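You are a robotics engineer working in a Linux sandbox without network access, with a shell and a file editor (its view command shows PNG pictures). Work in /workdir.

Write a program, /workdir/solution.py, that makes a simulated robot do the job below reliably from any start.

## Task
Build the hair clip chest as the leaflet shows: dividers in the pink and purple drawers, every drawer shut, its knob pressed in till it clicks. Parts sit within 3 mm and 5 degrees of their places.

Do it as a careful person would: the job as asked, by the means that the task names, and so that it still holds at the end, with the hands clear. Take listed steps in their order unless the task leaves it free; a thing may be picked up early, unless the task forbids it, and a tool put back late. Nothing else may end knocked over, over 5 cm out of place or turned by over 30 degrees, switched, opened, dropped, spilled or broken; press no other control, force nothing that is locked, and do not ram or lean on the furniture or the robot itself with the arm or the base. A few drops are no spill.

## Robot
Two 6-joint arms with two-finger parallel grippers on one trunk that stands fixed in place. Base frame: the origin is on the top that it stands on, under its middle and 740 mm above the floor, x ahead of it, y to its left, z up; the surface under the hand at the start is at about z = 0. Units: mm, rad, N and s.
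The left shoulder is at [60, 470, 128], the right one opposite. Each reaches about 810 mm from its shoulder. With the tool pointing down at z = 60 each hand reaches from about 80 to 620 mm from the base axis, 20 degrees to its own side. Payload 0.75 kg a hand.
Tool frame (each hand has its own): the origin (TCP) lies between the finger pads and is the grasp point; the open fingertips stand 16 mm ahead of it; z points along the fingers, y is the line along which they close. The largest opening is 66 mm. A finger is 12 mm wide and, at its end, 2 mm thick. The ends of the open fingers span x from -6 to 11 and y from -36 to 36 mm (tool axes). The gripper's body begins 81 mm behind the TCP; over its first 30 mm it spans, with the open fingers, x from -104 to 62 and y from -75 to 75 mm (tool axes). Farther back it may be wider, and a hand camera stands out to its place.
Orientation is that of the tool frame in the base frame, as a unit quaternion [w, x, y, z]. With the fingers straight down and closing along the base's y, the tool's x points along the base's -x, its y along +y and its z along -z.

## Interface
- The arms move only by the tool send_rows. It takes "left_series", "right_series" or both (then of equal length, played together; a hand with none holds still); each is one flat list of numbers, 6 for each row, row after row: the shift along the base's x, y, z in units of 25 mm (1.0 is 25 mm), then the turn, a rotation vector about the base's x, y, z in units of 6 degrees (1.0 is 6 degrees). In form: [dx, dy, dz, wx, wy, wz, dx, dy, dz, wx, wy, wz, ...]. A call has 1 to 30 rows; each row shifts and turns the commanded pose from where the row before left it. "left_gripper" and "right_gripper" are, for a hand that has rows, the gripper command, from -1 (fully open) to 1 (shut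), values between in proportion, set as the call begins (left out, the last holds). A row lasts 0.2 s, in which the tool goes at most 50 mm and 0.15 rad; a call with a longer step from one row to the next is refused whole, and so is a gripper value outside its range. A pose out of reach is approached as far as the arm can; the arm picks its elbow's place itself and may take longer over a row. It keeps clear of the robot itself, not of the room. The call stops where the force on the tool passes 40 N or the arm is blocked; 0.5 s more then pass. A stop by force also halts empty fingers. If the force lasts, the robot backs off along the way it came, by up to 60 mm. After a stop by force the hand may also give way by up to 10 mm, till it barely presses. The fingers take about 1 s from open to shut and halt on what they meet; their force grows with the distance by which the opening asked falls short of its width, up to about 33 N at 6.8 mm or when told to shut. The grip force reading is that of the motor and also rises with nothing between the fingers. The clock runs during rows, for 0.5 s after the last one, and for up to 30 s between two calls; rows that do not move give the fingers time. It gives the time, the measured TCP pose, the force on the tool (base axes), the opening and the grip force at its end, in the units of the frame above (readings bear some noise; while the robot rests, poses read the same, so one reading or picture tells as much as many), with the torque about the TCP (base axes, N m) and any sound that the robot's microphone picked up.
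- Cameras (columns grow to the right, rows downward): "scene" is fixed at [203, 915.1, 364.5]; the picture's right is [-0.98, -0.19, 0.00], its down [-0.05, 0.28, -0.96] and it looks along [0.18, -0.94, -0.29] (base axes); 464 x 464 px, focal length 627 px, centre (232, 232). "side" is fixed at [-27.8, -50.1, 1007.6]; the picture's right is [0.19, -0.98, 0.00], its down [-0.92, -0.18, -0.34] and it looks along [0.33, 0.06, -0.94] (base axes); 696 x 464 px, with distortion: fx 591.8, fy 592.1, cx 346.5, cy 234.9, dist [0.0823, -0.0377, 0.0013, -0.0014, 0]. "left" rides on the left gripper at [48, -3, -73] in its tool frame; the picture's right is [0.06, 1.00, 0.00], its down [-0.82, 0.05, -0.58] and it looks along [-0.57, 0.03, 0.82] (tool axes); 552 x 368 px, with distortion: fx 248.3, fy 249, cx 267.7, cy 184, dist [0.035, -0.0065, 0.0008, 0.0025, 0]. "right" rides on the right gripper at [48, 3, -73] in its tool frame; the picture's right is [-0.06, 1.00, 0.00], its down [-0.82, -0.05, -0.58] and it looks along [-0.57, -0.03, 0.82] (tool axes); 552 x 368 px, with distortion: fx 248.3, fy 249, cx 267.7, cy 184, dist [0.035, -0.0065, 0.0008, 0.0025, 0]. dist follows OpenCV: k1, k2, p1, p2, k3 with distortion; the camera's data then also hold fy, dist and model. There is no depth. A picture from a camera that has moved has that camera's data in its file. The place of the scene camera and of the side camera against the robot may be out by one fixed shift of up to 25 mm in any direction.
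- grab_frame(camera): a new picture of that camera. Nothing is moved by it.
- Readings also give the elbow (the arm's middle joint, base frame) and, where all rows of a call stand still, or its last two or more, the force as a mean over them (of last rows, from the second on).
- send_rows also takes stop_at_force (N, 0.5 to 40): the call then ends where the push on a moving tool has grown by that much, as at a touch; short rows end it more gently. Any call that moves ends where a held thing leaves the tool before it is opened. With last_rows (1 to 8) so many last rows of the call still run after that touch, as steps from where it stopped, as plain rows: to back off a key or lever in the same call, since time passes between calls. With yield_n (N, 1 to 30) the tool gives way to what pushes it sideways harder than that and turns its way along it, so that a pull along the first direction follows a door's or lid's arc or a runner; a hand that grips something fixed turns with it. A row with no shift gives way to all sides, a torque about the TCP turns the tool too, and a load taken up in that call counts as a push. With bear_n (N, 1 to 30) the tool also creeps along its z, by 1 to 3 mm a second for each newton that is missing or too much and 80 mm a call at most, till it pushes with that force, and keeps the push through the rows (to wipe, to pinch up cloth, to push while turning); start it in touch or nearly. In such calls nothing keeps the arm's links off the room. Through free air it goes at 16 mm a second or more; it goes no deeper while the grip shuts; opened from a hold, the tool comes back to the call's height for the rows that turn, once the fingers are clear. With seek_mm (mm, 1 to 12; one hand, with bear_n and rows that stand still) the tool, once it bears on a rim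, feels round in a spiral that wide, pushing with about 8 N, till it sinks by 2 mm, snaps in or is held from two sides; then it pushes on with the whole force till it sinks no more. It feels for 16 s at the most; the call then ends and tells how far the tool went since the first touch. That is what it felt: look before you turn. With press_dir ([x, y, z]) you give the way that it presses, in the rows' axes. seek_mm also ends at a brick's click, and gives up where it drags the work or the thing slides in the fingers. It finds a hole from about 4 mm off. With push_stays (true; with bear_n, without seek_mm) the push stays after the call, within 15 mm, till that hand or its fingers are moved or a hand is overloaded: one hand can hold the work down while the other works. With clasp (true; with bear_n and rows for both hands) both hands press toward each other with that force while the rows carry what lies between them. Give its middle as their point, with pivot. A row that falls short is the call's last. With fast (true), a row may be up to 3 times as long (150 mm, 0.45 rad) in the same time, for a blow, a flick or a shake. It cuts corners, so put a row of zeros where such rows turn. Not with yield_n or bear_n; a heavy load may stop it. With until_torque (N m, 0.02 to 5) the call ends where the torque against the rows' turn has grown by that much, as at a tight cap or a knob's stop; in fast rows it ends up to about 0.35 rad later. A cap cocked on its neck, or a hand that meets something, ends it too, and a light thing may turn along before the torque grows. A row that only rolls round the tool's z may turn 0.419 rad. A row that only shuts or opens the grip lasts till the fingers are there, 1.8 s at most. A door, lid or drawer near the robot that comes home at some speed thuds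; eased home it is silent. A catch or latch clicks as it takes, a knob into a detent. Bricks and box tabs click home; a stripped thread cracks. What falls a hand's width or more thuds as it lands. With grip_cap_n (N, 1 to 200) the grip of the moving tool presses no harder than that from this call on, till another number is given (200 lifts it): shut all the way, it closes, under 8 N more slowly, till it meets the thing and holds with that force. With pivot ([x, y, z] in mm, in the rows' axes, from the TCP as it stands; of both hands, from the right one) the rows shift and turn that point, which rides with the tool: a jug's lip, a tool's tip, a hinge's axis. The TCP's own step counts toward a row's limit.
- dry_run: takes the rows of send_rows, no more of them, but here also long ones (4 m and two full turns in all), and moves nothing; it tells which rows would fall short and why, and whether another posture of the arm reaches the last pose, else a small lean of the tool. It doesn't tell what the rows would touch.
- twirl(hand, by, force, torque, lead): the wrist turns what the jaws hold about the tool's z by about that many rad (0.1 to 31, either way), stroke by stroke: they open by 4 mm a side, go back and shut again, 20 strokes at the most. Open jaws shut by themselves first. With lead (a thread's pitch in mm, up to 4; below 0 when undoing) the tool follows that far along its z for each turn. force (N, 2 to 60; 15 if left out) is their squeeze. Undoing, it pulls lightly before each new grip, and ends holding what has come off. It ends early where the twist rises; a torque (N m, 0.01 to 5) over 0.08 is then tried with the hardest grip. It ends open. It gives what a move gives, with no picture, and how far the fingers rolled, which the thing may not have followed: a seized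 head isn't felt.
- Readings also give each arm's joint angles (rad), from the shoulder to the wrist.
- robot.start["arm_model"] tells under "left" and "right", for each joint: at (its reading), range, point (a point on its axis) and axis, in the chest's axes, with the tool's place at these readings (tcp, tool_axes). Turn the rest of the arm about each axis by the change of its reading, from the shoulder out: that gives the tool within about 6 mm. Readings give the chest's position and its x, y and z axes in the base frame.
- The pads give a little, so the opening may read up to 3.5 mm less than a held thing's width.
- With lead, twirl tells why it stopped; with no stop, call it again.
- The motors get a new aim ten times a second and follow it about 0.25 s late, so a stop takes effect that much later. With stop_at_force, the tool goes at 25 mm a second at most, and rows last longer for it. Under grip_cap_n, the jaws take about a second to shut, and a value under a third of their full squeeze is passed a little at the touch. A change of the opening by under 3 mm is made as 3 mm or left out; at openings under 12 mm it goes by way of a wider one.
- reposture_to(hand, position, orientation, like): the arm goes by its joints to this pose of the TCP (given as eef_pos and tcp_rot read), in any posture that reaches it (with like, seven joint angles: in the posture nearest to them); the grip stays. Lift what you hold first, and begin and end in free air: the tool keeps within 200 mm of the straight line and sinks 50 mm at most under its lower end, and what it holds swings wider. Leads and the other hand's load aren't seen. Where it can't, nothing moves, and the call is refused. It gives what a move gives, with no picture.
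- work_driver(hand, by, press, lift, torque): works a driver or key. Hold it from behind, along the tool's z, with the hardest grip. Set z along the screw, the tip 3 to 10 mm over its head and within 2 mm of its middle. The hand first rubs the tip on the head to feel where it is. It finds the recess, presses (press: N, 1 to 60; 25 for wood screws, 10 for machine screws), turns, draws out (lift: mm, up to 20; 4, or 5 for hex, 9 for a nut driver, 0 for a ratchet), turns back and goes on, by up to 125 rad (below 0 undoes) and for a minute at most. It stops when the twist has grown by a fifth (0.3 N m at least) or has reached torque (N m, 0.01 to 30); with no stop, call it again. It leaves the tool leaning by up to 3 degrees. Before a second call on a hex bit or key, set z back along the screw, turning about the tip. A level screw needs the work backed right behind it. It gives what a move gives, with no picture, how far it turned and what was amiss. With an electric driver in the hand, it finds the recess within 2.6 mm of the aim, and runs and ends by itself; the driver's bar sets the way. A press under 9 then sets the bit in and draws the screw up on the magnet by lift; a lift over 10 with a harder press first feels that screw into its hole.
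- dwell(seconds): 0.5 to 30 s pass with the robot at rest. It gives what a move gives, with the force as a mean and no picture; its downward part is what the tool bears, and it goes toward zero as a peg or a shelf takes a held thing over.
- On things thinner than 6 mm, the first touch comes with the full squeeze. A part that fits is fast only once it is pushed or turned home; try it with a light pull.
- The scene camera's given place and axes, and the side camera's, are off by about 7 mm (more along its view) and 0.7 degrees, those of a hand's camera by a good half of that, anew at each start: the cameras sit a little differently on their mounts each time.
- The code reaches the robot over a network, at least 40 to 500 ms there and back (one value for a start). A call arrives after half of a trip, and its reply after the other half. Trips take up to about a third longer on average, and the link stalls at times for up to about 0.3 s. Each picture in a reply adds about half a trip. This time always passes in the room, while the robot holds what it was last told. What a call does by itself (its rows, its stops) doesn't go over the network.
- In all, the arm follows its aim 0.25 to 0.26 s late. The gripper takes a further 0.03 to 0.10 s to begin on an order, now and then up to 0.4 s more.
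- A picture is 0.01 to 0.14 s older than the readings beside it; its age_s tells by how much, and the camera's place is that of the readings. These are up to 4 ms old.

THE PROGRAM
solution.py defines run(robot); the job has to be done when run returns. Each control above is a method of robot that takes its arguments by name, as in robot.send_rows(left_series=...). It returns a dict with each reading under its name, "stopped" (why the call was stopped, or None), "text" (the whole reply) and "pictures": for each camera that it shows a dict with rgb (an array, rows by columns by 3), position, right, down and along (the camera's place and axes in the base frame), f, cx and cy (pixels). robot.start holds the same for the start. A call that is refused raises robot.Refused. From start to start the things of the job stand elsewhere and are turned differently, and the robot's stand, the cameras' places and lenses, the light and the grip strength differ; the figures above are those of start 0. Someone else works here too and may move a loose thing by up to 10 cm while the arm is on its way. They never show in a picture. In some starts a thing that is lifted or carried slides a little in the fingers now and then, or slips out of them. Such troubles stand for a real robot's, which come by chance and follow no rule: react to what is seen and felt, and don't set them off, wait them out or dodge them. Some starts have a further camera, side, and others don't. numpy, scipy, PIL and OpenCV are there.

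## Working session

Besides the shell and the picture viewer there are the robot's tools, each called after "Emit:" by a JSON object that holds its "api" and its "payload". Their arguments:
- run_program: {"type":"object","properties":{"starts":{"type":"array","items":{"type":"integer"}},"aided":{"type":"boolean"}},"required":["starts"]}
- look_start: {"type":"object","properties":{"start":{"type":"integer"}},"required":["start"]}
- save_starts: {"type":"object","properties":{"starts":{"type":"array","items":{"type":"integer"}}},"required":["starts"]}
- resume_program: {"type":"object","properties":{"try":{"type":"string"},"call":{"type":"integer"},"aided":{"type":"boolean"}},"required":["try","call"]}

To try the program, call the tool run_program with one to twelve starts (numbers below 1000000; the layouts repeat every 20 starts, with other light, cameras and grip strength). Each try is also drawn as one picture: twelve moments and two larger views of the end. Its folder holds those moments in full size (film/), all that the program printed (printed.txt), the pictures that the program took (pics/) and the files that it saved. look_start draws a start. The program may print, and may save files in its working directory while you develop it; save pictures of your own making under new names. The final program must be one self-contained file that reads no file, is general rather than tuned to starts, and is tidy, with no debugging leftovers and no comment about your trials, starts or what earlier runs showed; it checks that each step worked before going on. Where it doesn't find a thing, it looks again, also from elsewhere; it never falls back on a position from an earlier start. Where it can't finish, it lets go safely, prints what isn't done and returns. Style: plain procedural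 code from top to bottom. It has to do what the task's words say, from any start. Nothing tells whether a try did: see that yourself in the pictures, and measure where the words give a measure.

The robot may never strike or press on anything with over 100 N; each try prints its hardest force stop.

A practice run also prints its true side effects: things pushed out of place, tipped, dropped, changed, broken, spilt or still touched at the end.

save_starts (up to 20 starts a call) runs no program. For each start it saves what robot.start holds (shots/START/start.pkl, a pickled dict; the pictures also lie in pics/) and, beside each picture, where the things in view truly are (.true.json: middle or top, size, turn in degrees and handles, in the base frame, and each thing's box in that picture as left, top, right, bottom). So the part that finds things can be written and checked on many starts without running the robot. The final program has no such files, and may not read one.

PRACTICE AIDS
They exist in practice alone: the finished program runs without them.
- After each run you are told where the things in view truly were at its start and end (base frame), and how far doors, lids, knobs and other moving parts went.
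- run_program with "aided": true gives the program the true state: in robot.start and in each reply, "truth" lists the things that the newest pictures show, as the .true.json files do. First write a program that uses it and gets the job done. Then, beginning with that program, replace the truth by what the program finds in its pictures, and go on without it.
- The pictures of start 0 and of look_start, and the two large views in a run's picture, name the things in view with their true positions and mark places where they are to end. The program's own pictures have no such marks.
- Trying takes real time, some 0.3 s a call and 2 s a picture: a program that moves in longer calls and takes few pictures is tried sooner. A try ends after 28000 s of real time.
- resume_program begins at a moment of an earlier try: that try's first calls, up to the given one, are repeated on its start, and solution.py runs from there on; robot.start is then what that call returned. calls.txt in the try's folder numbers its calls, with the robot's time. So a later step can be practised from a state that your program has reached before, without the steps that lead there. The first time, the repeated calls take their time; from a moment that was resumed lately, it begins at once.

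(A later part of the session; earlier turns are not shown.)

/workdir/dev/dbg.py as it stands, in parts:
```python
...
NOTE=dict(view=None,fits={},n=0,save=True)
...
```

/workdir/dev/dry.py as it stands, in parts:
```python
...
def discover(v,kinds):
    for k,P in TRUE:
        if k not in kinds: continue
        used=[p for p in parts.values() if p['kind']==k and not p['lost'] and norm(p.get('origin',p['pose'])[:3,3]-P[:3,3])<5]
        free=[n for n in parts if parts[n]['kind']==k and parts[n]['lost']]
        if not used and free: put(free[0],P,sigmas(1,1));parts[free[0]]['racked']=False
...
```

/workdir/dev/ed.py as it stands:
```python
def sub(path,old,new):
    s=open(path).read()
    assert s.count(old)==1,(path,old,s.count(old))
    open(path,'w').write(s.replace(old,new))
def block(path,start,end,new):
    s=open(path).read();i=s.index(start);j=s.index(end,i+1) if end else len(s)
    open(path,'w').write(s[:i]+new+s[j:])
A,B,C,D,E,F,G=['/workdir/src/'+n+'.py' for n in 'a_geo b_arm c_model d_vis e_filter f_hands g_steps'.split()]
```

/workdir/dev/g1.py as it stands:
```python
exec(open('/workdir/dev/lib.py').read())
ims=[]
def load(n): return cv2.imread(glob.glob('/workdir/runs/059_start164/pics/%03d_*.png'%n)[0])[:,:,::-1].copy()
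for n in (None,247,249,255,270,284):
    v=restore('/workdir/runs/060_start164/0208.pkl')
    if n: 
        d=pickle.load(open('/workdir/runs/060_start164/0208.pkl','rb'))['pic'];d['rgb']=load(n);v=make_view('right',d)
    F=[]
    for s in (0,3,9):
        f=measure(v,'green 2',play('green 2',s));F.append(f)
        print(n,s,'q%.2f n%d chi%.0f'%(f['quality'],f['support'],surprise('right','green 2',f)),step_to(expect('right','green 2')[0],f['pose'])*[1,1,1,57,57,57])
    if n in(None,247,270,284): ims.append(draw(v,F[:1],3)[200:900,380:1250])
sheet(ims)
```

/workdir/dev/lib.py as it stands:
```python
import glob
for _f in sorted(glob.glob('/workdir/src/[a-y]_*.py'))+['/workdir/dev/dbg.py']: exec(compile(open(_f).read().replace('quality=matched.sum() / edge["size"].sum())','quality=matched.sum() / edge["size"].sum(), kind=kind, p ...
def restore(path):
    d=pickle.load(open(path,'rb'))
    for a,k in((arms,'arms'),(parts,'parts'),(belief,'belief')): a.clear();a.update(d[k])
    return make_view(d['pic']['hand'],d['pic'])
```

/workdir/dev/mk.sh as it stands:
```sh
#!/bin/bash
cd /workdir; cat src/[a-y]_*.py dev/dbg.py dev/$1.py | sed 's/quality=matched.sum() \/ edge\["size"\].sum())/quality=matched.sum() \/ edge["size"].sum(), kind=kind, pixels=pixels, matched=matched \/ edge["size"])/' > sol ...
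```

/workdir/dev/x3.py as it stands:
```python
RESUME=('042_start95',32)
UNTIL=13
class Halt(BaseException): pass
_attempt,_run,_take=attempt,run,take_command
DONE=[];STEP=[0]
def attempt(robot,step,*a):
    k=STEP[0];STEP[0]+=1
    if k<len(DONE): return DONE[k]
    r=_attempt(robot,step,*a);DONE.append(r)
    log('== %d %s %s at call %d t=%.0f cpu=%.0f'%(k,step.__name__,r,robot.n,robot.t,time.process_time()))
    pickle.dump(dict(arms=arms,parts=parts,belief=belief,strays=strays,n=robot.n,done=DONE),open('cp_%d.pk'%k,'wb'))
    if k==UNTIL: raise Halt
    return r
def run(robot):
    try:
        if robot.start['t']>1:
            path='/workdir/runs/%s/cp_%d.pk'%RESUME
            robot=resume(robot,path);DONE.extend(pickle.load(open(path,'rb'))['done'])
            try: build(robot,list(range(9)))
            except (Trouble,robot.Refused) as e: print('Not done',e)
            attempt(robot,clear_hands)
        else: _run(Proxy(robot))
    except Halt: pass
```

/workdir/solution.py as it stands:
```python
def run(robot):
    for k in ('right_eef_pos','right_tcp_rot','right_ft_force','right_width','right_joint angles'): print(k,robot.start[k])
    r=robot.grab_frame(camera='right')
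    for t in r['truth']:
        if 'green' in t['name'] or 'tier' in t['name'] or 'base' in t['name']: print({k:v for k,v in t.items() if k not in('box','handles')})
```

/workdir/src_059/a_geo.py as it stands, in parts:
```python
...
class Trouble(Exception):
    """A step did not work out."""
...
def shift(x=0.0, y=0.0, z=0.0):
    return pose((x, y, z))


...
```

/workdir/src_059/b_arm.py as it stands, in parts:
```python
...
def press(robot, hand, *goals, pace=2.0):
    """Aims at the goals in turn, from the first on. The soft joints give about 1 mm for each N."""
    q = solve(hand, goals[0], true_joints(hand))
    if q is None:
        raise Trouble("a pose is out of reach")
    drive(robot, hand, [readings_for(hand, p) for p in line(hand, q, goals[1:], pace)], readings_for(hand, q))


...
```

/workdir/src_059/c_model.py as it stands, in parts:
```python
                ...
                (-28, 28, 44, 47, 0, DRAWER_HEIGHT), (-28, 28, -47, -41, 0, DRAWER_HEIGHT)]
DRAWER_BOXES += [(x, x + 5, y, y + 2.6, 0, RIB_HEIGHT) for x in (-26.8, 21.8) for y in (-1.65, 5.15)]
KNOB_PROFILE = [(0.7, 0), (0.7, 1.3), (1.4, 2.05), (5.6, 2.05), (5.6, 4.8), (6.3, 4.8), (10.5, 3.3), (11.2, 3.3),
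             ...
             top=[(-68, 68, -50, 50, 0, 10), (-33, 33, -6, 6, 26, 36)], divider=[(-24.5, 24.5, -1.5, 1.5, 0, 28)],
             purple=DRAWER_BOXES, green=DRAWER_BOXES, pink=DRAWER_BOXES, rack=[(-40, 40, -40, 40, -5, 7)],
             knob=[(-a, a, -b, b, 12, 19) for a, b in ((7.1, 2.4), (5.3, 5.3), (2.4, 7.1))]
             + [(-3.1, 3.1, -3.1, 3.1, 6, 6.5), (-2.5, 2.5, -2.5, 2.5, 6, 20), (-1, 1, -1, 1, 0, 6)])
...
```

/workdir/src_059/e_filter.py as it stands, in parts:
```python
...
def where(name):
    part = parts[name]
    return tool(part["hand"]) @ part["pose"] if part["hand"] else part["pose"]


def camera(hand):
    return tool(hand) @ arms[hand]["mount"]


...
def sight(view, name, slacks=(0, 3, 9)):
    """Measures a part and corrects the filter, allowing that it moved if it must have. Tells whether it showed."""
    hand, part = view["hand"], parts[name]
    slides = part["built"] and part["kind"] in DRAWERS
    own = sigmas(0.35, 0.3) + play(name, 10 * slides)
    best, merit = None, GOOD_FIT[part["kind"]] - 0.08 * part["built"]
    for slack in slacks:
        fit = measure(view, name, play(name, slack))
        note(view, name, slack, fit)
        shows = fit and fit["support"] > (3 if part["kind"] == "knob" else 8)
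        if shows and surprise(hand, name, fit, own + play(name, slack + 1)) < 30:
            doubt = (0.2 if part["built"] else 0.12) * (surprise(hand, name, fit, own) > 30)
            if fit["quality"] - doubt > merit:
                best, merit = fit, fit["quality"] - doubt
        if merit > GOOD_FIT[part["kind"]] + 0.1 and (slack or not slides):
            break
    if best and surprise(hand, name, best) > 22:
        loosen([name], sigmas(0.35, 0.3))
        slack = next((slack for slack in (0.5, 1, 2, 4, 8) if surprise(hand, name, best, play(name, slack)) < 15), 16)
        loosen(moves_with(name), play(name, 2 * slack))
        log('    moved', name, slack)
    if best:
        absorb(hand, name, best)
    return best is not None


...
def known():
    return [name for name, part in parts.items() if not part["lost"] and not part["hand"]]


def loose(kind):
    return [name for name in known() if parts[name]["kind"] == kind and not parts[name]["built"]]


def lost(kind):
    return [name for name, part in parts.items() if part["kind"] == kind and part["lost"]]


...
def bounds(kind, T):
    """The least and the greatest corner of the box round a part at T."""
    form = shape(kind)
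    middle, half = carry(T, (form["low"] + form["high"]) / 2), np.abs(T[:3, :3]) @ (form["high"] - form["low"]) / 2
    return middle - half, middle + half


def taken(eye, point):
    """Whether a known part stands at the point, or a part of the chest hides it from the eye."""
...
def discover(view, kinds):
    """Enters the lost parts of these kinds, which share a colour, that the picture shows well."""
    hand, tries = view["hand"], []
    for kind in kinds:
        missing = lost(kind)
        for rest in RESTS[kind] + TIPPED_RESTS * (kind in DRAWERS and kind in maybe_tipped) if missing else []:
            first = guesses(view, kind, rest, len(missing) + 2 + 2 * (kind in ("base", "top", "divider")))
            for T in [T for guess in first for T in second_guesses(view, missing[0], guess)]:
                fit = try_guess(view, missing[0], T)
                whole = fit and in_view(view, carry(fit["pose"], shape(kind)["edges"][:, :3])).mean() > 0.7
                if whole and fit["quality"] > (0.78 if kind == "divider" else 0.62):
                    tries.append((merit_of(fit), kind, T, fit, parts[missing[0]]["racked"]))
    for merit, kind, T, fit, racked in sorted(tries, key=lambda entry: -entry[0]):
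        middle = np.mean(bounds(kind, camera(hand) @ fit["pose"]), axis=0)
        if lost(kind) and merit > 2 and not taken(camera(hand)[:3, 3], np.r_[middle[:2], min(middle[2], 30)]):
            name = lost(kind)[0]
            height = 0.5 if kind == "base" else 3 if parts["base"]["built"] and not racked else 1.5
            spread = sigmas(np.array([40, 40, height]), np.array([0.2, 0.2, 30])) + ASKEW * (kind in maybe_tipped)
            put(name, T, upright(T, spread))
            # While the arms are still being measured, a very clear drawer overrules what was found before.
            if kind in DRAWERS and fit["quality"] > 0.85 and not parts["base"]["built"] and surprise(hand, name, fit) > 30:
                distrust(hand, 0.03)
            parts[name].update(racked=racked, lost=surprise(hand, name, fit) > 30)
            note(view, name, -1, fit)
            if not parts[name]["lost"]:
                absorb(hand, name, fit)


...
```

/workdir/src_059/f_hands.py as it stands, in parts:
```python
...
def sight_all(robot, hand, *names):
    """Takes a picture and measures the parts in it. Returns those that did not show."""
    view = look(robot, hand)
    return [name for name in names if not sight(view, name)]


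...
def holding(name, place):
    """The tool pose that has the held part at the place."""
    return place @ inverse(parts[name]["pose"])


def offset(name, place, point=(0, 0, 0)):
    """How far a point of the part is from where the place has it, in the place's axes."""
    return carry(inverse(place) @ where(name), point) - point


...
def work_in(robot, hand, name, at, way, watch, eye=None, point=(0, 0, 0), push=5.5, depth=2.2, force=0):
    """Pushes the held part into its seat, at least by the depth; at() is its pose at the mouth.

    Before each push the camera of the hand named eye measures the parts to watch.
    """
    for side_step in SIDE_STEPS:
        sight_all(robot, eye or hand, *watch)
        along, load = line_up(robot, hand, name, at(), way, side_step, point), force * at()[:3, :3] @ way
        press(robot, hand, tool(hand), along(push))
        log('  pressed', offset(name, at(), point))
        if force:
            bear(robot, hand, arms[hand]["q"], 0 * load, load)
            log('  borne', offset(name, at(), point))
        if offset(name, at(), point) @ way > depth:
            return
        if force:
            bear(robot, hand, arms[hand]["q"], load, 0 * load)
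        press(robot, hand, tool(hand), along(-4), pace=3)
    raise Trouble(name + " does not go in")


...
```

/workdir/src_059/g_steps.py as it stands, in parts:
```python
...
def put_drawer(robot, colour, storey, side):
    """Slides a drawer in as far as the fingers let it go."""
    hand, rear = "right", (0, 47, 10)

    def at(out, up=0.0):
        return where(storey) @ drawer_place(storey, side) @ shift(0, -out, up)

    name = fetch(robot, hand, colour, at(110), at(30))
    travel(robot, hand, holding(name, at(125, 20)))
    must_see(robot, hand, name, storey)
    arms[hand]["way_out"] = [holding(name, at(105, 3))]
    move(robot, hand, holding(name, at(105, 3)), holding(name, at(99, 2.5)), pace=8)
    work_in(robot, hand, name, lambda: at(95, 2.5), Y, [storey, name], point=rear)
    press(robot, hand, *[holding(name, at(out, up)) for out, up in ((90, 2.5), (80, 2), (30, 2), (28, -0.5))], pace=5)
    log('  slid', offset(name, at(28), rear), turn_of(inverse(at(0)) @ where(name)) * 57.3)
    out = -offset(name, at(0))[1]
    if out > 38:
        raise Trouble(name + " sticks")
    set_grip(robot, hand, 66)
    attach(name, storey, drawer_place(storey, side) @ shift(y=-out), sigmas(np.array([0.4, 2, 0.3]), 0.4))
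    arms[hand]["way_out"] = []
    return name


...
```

```bash
cd /workdir; python3 - <<'E'
exec(open('dev/ed.py').read())
sub(C,'DRAWER_BOXES += [(x, x + 5','RIB_BOXES = [(x, x + 5')
sub(C,'''             purple=DRAWER_BOXES, green=DRAWER_BOXES, pink=DRAWER_BOXES, rack=[(-40, 40, -40, 40, -5, 7)],
''','''             purple=DRAWER_BOXES + RIB_BOXES, green=DRAWER_BOXES, pink=DRAWER_BOXES + RIB_BOXES,
             rack=[(-40, 40, -40, 40, -5, 7)],
''')
sub(E,'''    best, merit = None, GOOD_FIT[part["kind"]] - 0.08 * part["built"]
''','''    surely_there = part["built"] or (part["hand"] is not None and part["kind"] != "knob")
    best, merit = None, GOOD_FIT[part["kind"]] - 0.08 * surely_there
''')
sub(E,'''        middle = np.mean(bounds(kind, camera(hand) @ fit["pose"]), axis=0)
        if lost(kind) and merit > 2 and not taken(''','''        low, high = bounds(kind, camera(hand) @ fit["pose"])
        middle = (low + high) / 2
        # Till a tier has shown how high things stand, one may pass for a base that has sunk into the table.
        sunk = kind == "base" and not loose("tier") and (camera(hand) @ fit["pose"])[2, 3] < -7
        if lost(kind) and merit > 2 and not sunk and not taken(''')
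sub(E,'''        low, high = bounds(kind, camera(hand) @ fit["pose"])
        middle = (low + high) / 2
''','''        place = camera(hand) @ fit["pose"]
        middle = np.mean(bounds(kind, place), axis=0)
''')
sub(E,'''(camera(hand) @ fit["pose"])[2, 3] < -7''','place[2, 3] < -7')
sub(F,'''        sight_all(robot, eye or hand, *watch)
        along, load''','''        if name in sight_all(robot, eye or hand, *watch):
            raise Trouble(name + " is not where it was")
        along, load''')
sub(G,'''    press(robot, hand, *[holding(name, at(out, up)) for out, up in ((90, 2.5), (80, 2), (30, 2), (28, -0.5))], pace=5)
''','''    # The chest slides easily, so only a picture tells that the drawer has gone in rather than pushed it along.
    press(robot, hand, holding(name, at(90, 2.5)), holding(name, at(83, 2)), pace=5)
    unseen = sight_all(robot, hand, storey, name)
    log('  entered', offset(name, at(95), rear), unseen)
    if unseen or offset(name, at(95), rear)[1] < 5:
        raise Trouble(name + " has not gone in")
    press(robot, hand, *[holding(name, at(out, up)) for out, up in ((83, 2), (30, 2), (28, -0.5))], pace=5)
''')
E
grep -n "DRAWER_BOXES" src/*.py dev/dry.py | cut -c1-120; python3 dev/g1.py | head -12
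cat > dev/g3.py <<'E'
exec(open('/workdir/dev/lib.py').read())
log=print;NOTE['save']=False
for r in ('060_start162','041_start62','037_start49'):
    fs=sorted(glob.glob('/workdir/runs/%s/00[01][0-9].pkl'%r))
    v=restore(fs[0])
    for p in parts.values(): p['lost']=True
    print(r);discover(v,['base','tier','top']);print({n:where(n)[:3,3].round() for n in known()})
E
python3 dev/g3.py
```

```text
src/c_model.py:18:DRAWER_BOXES = [(-28, 28, -47, 47, 0, 3), (-28, -25, -47, 47, 0, DRAWER_HEIGHT), (25, 28, -47, 47, 0, 
src/c_model.py:25:             purple=DRAWER_BOXES + RIB_BOXES, green=DRAWER_BOXES, pink=DRAWER_BOXES + RIB_BOXES,
None 0 q0.77 n129 chi0 [ 0.23  0.77  0.05  0.25 -0.22 -0.12]
None 3 q0.77 n129 chi0 [ 0.23  0.77  0.05  0.25 -0.22 -0.12]
None 9 q0.77 n129 chi0 [ 0.23  0.78  0.05  0.25 -0.22 -0.12]
247 0 q0.77 n127 chi2 [ 0.07  0.34 -1.39 -1.95 -0.05  0.07]
247 3 q0.77 n127 chi2 [ 0.07  0.33 -1.39 -1.96 -0.04  0.08]
247 9 q0.77 n127 chi2 [ 0.06  0.33 -1.39 -1.95 -0.04  0.09]
249 0 q0.78 n129 chi2 [ 0.04  0.39 -1.37 -1.93 -0.05  0.07]
249 3 q0.78 n129 chi2 [ 0.05  0.39 -1.37 -1.93 -0.06  0.07]
249 9 q0.78 n129 chi2 [ 0.05  0.39 -1.37 -1.93 -0.06  0.07]
255 0 q0.75 n121 chi9 [ 0.1  -0.88 -3.57 -5.22 -0.02  0.05]
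255 3 q0.75 n121 chi9 [ 0.09 -0.88 -3.57 -5.22 -0.02  0.05]
255 9 q0.75 n121 chi9 [ 0.09 -0.88 -3.57 -5.22 -0.02  0.05]
060_start162
    [1 l] tier 1 s-1 q0.90 n132 chi5 [ 0.23 -3.71  0.7   2.38  4.11  0.15]
    [1 l] base s-1 q0.77 n132 chi51 [ 27.86  -9.96 -14.41  -1.32   0.2   -0.61]
    [1 l] base s-1 q0.77 n132 chi51 [ 28.47  -0.27 -14.37  -1.57   0.19  -0.25]
    [1 l] tier 2 s-1 q0.87 n111 chi4 [ 27.72 -17.58  -0.42  -1.28   0.16  -0.34]
    [1 l] top s-1 q0.94 n45 chi3 [-27.42   6.8    0.93  -0.71   0.82   0.49]
{'tier 1': array([306., 377.,   3.]), 'tier 2': array([438., 392.,   4.]), 'top': array([470., 237.,   5.])}
041_start62
    [2 l] tier 1 s-1 q0.89 n129 chi6 [-0.05  0.07 -0.43  2.94  4.17  0.1 ]
    [2 l] base s-1 q0.67 n122 chi62 [-29.38  16.6  -14.85   0.15  -0.35  -0.23]
    [2 l] tier 2 s-1 q0.77 n94 chi3 [ 29.24 -21.92  -1.57  -1.23  -0.09  -0.46]
    [2 l] top s-1 q0.64 n41 chi135 [-25.44   4.8  -23.98  -0.09   1.3    0.38]
{'tier 1': array([303., 375.,   4.]), 'tier 2': array([434., 388.,   4.])}
037_start49
    [3 l] tier 1 s-1 q0.93 n159 chi0 [ 0.06 -0.23  0.1   1.33  0.07 -0.05]
    [3 l] tier 2 s-1 q0.89 n123 chi3 [ 8.32  0.41 -0.6  -0.87  0.35 -0.04]
    [3 l] top s-1 q0.79 n51 chi1124 [ -0.66  -4.3  -50.24   1.78   9.92   0.34]
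{'tier 1': array([310., 404.,   4.]), 'tier 2': array([442., 377.,   4.])}
```

```bash
cd /workdir; cat dev/x3.py > dev/x11.py; cat >> dev/x11.py <<'E'
UNTIL=5
_put_drawer,_drawer_place=put_drawer,drawer_place
LOW=[0,0]
def drawer_place(storey,side): return _drawer_place(storey,side)@shift(z=-LOW[0])
def put_drawer(robot,*a):
    LOW[1]+=1;LOW[0]=7*(LOW[1]==1)
    try: return _put_drawer(robot,*a)
    finally: LOW[0]=0
E
sed -i 's/^UNTIL=13/UNTIL=None/' dev/x3.py; bash dev/mk.sh x11
```

```text
(no output)
```

Emit:
{"api": "run_program", "payload": {"starts": [162,164], "aided": true}}

```text
start 162: the program ran to its end; ended at 401 s after 198 calls; force stops 0; side effects: none; picture: runs/062_start162/film.png
truly, at the start (base frame, mm): clip chest base middle [370.0, 22.0, 32.0], turned -113.0 degrees; chest tier middle [307.0, 385.0, 27.0], turned -90.0 degrees; chest tier middle [439.0, 385.0, 27.0], turned -90.0 degrees; chest top middle [454.0, 228.0, 22.0], turned -90.0 degrees; purple chest drawer middle [439.0, -238.0, 21.0], turned -90.0 degrees; white drawer divider middle [366.0, 283.0, 19.0], turned 0.0 degrees; purple chest drawer middle [319.0, -152.0, 21.0], turned -90.0 degrees; white drawer divider middle [366.0, 248.0, 19.0], turned 0.0 degrees; green chest drawer middle [319.0, -324.0, 21.0], turned -90.0 degrees; green chest drawer middle [439.0, -152.0, 21.0], turned -90.0 degrees; pink chest drawer middle [319.0, -238.0, 21.0], turned -90.0 degrees; white drawer divider middle [366.0, 213.0, 19.0], turned 0.0 degrees; pink chest drawer middle [439.0, -324.0, 21.0], turned -90.0 degrees; white drawer divider middle [366.0, 178.0, 19.0], turned 0.0 degrees; drawer knob middle [275.0, 270.0, 16.0], turned 90.0 degrees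; drawer knob middle [275.0, 230.0, 16.0], turned 90.0 degrees
truly, at the end (base frame, mm): clip chest base middle [348.0, -2.0, 32.0], turned -91.0 degrees; chest tier middle [307.0, 385.0, 27.0], turned -90.0 degrees; chest tier middle [439.0, 385.0, 27.0], turned -90.0 degrees; chest top middle [454.0, 228.0, 22.0], turned -90.0 degrees; purple chest drawer middle [346.0, -33.0, 39.0], turned -91.0 degrees; white drawer divider middle [366.0, 283.0, 19.0], turned 0.0 degrees; purple chest drawer middle [347.0, 30.0, 39.0], turned -91.0 degrees; white drawer divider middle [366.0, 248.0, 19.0], turned 0.0 degrees; green chest drawer middle [319.0, -324.0, 21.0], turned -90.0 degrees; green chest drawer middle [439.0, -152.0, 21.0], turned -90.0 degrees; pink chest drawer middle [319.0, -238.0, 21.0], turned -90.0 degrees; white drawer divider middle [366.0, 213.0, 19.0], turned 0.0 degrees; pink chest drawer middle [439.0, -324.0, 21.0], turned -90.0 degrees; white drawer divider middle [366.0, 178.0, 19.0], turned 0.0 degrees; drawer knob middle [275.0, 270.0, 16.0], turned 90.0 degrees; drawer knob middle [275.0, 230.0, 16.0], turned 90.0 degrees
Trouble: purple 1 does not go in

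start 164: the program ran to its end; ended at 308 s after 117 calls; force stops 0; side effects: none; picture: runs/062_start164/film.png
truly, at the start (base frame, mm): clip chest base middle [401.0, 36.0, 32.0], turned -166.0 degrees; chest tier middle [307.0, 385.0, 27.0], turned -90.0 degrees; chest tier middle [439.0, 385.0, 27.0], turned -90.0 degrees; chest top middle [454.0, 228.0, 22.0], turned -90.0 degrees; purple chest drawer middle [435.0, -258.0, 21.0], turned -88.0 degrees; white drawer divider middle [366.0, 283.0, 19.0], turned 0.0 degrees; purple chest drawer middle [313.0, -176.0, 21.0], turned -88.0 degrees; white drawer divider middle [366.0, 248.0, 19.0], turned 0.0 degrees; green chest drawer middle [318.0, -348.0, 21.0], turned -88.0 degrees; green chest drawer middle [432.0, -172.0, 21.0], turned -88.0 degrees; pink chest drawer middle [315.0, -262.0, 21.0], turned -88.0 degrees; white drawer divider middle [366.0, 213.0, 19.0], turned 0.0 degrees; pink chest drawer middle [438.0, -344.0, 21.0], turned -88.0 degrees; white drawer divider middle [366.0, 178.0, 19.0], turned 0.0 degrees; drawer knob middle [275.0, 270.0, 16.0], turned 90.0 degrees; drawer knob middle [275.0, 230.0, 16.0], turned 90.0 degrees
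truly, at the end (base frame, mm): clip chest base middle [346.0, -1.0, 32.0], turned -90.0 degrees; chest tier middle [307.0, 385.0, 27.0], turned -90.0 degrees; chest tier middle [439.0, 385.0, 27.0], turned -90.0 degrees; chest top middle [454.0, 228.0, 22.0], turned -90.0 degrees; purple chest drawer middle [344.0, -33.0, 39.0], turned -90.0 degrees; white drawer divider middle [366.0, 283.0, 19.0], turned 0.0 degrees; purple chest drawer middle [344.0, 31.0, 39.0], turned -90.0 degrees; white drawer divider middle [366.0, 248.0, 19.0], turned 0.0 degrees; green chest drawer middle [318.0, -348.0, 21.0], turned -88.0 degrees; green chest drawer middle [432.0, -172.0, 21.0], turned -88.0 degrees; pink chest drawer middle [315.0, -262.0, 21.0], turned -88.0 degrees; white drawer divider middle [366.0, 213.0, 19.0], turned 0.0 degrees; pink chest drawer middle [438.0, -344.0, 21.0], turned -88.0 degrees; white drawer divider middle [366.0, 178.0, 19.0], turned 0.0 degrees; drawer knob middle [275.0, 270.0, 16.0], turned 90.0 degrees; drawer knob middle [275.0, 230.0, 16.0], turned 90.0 degrees
Trouble: purple 1 can't be lined up
```

```bash
cd /workdir; for s in 162 164; do sed -n '/== 1 /,$p' runs/062_start$s/out.txt | grep "pressed\|entered\|TROUBLE\|moved\|==\|slid\|end\|TEXT" | cut -c1-150; echo; done
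```

```text
== 1 place_base None at call 41 t=122 cpu=27
  pressed [-0.47  0.31  1.28]
    moved purple 1 0.5
  pressed [-1.62  0.77  0.4 ]
  pressed [-0.75  0.49  0.3 ]
  pressed [-2.29  0.42 -0.08]
  pressed [-2.15  0.49 -0.03]
    moved purple 1 0.5
  pressed [-1.25  0.1  -0.88]
    moved purple 1 0.5
  pressed [-0.4   0.2  -0.43]
    moved purple 1 0.5
  pressed [-1.4   0.33 -0.83]
    moved purple 1 0.5
  pressed [-0.52  0.41 -0.77]
    moved purple 1 0.5
  pressed [-1.11 -0.02  0.35]
  pressed [-0.25  0.05 -0.69]
    moved purple 1 0.5
  pressed [-1.74  0.13  0.37]
    moved purple 1 0.5
  pressed [0.18 0.26 0.84]
  pressed [-1.26 -0.12 -0.92]
TROUBLE purple 1 does not go in
    moved purple 1 0.5
  pressed [-0.48  4.85 -1.57]
  entered [-0.15 11.72  1.85] []
  slid [-1.3  -4.13  1.54] [-0.25 -0.18 -0.21]
== 2 put_drawer purple 1 at call 164 t=323 cpu=32
  end [-0.38  0.76 -0.68] [0.01 0.09 0.13]
== 3 shut_drawer None at call 171 t=342 cpu=33
  pressed [0.49 4.61 0.15]
  entered [ 0.15 11.02  2.32] []
  slid [ 0.89 -0.43  0.13] [-0.03 -0.   -0.22]
== 4 put_drawer purple 2 at call 191 t=384 cpu=35
  end [ 0.03  0.87 -0.81] [ 0.11  0.02 -0.02]
== 5 shut_drawer None at call 198 t=401 cpu=36

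== 1 place_base None at call 46 t=150 cpu=25
TROUBLE purple 1 can't be lined up
  pressed [-0.6   6.74  0.58]
  entered [-0.56 12.17  4.4 ] []
  slid [-0.77  0.23  1.13] [ 0.12  0.08 -0.16]
== 2 put_drawer purple 1 at call 78 t=218 cpu=28
  end [-0.26  0.74 -0.68] [0.1  0.02 0.05]
== 3 shut_drawer None at call 85 t=237 cpu=29
  pressed [-0.48  6.66 -0.84]
  entered [-0.34 12.57  2.23] []
  slid [-0.33  0.88  0.28] [0.26 0.15 0.14]
== 4 put_drawer purple 2 at call 110 t=290 cpu=31
  end [ 0.24  0.74 -0.61] [ 0.11 -0.08 -0.13]
== 5 shut_drawer None at call 117 t=308 cpu=32
```

```bash
cd /workdir; cat dev/x3.py > dev/x11.py; cat >> dev/x11.py <<'E'
UNTIL=5
_put_drawer,_drawer_place,_work_in=put_drawer,drawer_place,work_in
LOW=[0,0]
def drawer_place(storey,side): return _drawer_place(storey,side)@shift(x=-LOW[0])
def work_in(*a,**k):
    if not LOW[0]: _work_in(*a,**k)
def put_drawer(robot,*a):
    LOW[1]+=1;LOW[0]=5*(LOW[1] in(1,3))
    try: return _put_drawer(robot,*a)
    finally: LOW[0]=0
E
bash dev/mk.sh x11
```

```text
(no output)
```

Emit:
{"api": "run_program", "payload": {"starts": [162,164], "aided": true}}

```text
start 162: the program ran to its end; ended at 289 s after 121 calls; force stops 0; side effects: none; picture: runs/063_start162/film.png
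truly, at the start (base frame, mm): clip chest base middle [370.0, 22.0, 32.0], turned -113.0 degrees; chest tier middle [307.0, 385.0, 27.0], turned -90.0 degrees; chest tier middle [439.0, 385.0, 27.0], turned -90.0 degrees; chest top middle [454.0, 228.0, 22.0], turned -90.0 degrees; purple chest drawer middle [439.0, -238.0, 21.0], turned -90.0 degrees; white drawer divider middle [366.0, 283.0, 19.0], turned 0.0 degrees; purple chest drawer middle [319.0, -152.0, 21.0], turned -90.0 degrees; white drawer divider middle [366.0, 248.0, 19.0], turned 0.0 degrees; green chest drawer middle [319.0, -324.0, 21.0], turned -90.0 degrees; green chest drawer middle [439.0, -152.0, 21.0], turned -90.0 degrees; pink chest drawer middle [319.0, -238.0, 21.0], turned -90.0 degrees; white drawer divider middle [366.0, 213.0, 19.0], turned 0.0 degrees; pink chest drawer middle [439.0, -324.0, 21.0], turned -90.0 degrees; white drawer divider middle [366.0, 178.0, 19.0], turned 0.0 degrees; drawer knob middle [275.0, 270.0, 16.0], turned 90.0 degrees; drawer knob middle [275.0, 230.0, 16.0], turned 90.0 degrees
truly, at the end (base frame, mm): clip chest base middle [350.0, -1.0, 32.0], turned -92.0 degrees; chest tier middle [307.0, 385.0, 27.0], turned -90.0 degrees; chest tier middle [439.0, 385.0, 27.0], turned -90.0 degrees; chest top middle [454.0, 228.0, 22.0], turned -90.0 degrees; purple chest drawer middle [347.0, -32.0, 39.0], turned -92.0 degrees; white drawer divider middle [366.0, 283.0, 19.0], turned 0.0 degrees; purple chest drawer middle [350.0, 31.0, 39.0], turned -92.0 degrees; white drawer divider middle [366.0, 248.0, 19.0], turned 0.0 degrees; green chest drawer middle [319.0, -324.0, 21.0], turned -90.0 degrees; green chest drawer middle [439.0, -152.0, 21.0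], turned -90.0 degrees; pink chest drawer middle [319.0, -238.0, 21.0], turned -90.0 degrees; white drawer divider middle [366.0, 213.0, 19.0], turned 0.0 degrees; pink chest drawer middle [439.0, -324.0, 21.0], turned -90.0 degrees; white drawer divider middle [366.0, 178.0, 19.0], turned 0.0 degrees; drawer knob middle [275.0, 270.0, 16.0], turned 90.0 degrees; drawer knob middle [275.0, 230.0, 16.0], turned 90.0 degrees
Trouble: purple 1 has not gone in
Trouble: purple 2 has not gone in

start 164: the program ran to its end; ended at 326 s after 124 calls; force stops 0; side effects: none; picture: runs/063_start164/film.png
truly, at the start (base frame, mm): clip chest base middle [401.0, 36.0, 32.0], turned -166.0 degrees; chest tier middle [307.0, 385.0, 27.0], turned -90.0 degrees; chest tier middle [439.0, 385.0, 27.0], turned -90.0 degrees; chest top middle [454.0, 228.0, 22.0], turned -90.0 degrees; purple chest drawer middle [435.0, -258.0, 21.0], turned -88.0 degrees; white drawer divider middle [366.0, 283.0, 19.0], turned 0.0 degrees; purple chest drawer middle [313.0, -176.0, 21.0], turned -88.0 degrees; white drawer divider middle [366.0, 248.0, 19.0], turned 0.0 degrees; green chest drawer middle [318.0, -348.0, 21.0], turned -88.0 degrees; green chest drawer middle [432.0, -172.0, 21.0], turned -88.0 degrees; pink chest drawer middle [315.0, -262.0, 21.0], turned -88.0 degrees; white drawer divider middle [366.0, 213.0, 19.0], turned 0.0 degrees; pink chest drawer middle [438.0, -344.0, 21.0], turned -88.0 degrees; white drawer divider middle [366.0, 178.0, 19.0], turned 0.0 degrees; drawer knob middle [275.0, 270.0, 16.0], turned 90.0 degrees; drawer knob middle [275.0, 230.0, 16.0], turned 90.0 degrees
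truly, at the end (base frame, mm): clip chest base middle [348.0, 0.0, 32.0], turned -93.0 degrees; chest tier middle [307.0, 385.0, 27.0], turned -90.0 degrees; chest tier middle [439.0, 385.0, 27.0], turned -90.0 degrees; chest top middle [454.0, 228.0, 22.0], turned -90.0 degrees; purple chest drawer middle [345.0, -32.0, 39.0], turned -93.0 degrees; white drawer divider middle [366.0, 283.0, 19.0], turned 0.0 degrees; purple chest drawer middle [348.0, 31.0, 39.0], turned -93.0 degrees; white drawer divider middle [366.0, 248.0, 19.0], turned 0.0 degrees; green chest drawer middle [318.0, -348.0, 21.0], turned -88.0 degrees; green chest drawer middle [432.0, -172.0, 21.0], turned -88.0 degrees; pink chest drawer middle [315.0, -262.0, 21.0], turned -88.0 degrees; white drawer divider middle [366.0, 213.0, 19.0], turned 0.0 degrees; pink chest drawer middle [438.0, -344.0, 21.0], turned -88.0 degrees; white drawer divider middle [366.0, 178.0, 19.0], turned 0.0 degrees; drawer knob middle [275.0, 270.0, 16.0], turned 90.0 degrees; drawer knob middle [275.0, 230.0, 16.0], turned 90.0 degrees
Trouble: purple 1 has not gone in
Trouble: purple 2 has not gone in
```

```bash
cd /workdir; for s in 162 164; do sed -n '/== 1 /,$p' runs/063_start$s/out.txt | grep "pressed\|entered\|TROUBLE\|moved\|==\|slid\|end\|TEXT" | cut -c1-150; echo; done
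```

```text
== 1 place_base None at call 44 t=131 cpu=31
    moved base 1
  entered [-1.85  1.56  0.86] []
TROUBLE purple 1 has not gone in
  pressed [-0.44  5.92  0.28]
  entered [ 0.11 11.01  3.41] []
  slid [-0.64 -0.2  -0.11] [ 0.07  0.06 -0.05]
== 2 put_drawer purple 1 at call 76 t=194 cpu=35
  end [ 0.02  0.94 -0.81] [-0.01  0.07  0.06]
== 3 shut_drawer None at call 83 t=211 cpu=35
  entered [-2.8   0.73  0.59] []
TROUBLE purple 2 has not gone in
  pressed [-0.52  4.33  1.21]
  entered [-0.06  9.75  2.28] []
  slid [-0.94 -1.41 -0.2 ] [0.07 0.22 0.04]
== 4 put_drawer purple 2 at call 114 t=270 cpu=39
  end [-0.21  0.86 -0.78] [0.13 0.13 0.08]
== 5 shut_drawer None at call 121 t=288 cpu=39

== 1 place_base None at call 46 t=156 cpu=31
    moved base 1
  entered [-1.97  1.53  0.56] []
TROUBLE purple 1 has not gone in
  pressed [-0.39  5.99 -1.25]
  entered [-0.61 12.41  2.4 ] []
  slid [-0.92  1.    0.71] [0.23 0.13 0.08]
== 2 put_drawer purple 1 at call 79 t=225 cpu=34
  end [-0.09  0.91 -0.75] [0.07 0.02 0.  ]
== 3 shut_drawer None at call 86 t=242 cpu=34
  entered [-2.32  0.57  1.61] []
TROUBLE purple 2 has not gone in
  pressed [-0.25  4.98 -0.08]
  entered [ 0.48 11.61  3.02] []
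  slid [-0.11 -1.    0.84] [-0.19 -0.17 -0.16]
== 4 put_drawer purple 2 at call 117 t=307 cpu=38
  end [-0.07  0.72 -0.61] [ 0.14 -0.03  0.01]
== 5 shut_drawer None at call 124 t=325 cpu=38
```

```bash
cd /workdir; rm -rf src_063; cp -r src src_063; bash dev/mk.sh x3; grep -n "^UNTIL" solution.py; cat dev/stat.py | head -40
```

```text
2208:UNTIL=None
import sys,glob,re
for d in sorted(glob.glob('/workdir/runs/%s_*'%sys.argv[1])):
    t=open(d+'/out.txt').read();p=open(d+'/printed.txt').read()
    div=re.findall(r'  end (True|False) \[([^\]]*)\]',t)
    print(d[14:],'snaps',t.count('heard: snap'),'dividers',[round(float(x.split()[2]),1) if s=='True' else None for s,x in div],
          'moved',len(re.findall(r'moved (?:base|tier)[ \d]* (?:2|4|8|16)\n',t)),'pressed',t.count('pressed'),'wipes',t.count('  wipe'),'other sounds',[l.split('heard: ')[1] for l in t.split('\n') if 'heard' in l and 'snap' not in l],'|',p.strip().replace('\n','; ')[:150])
```

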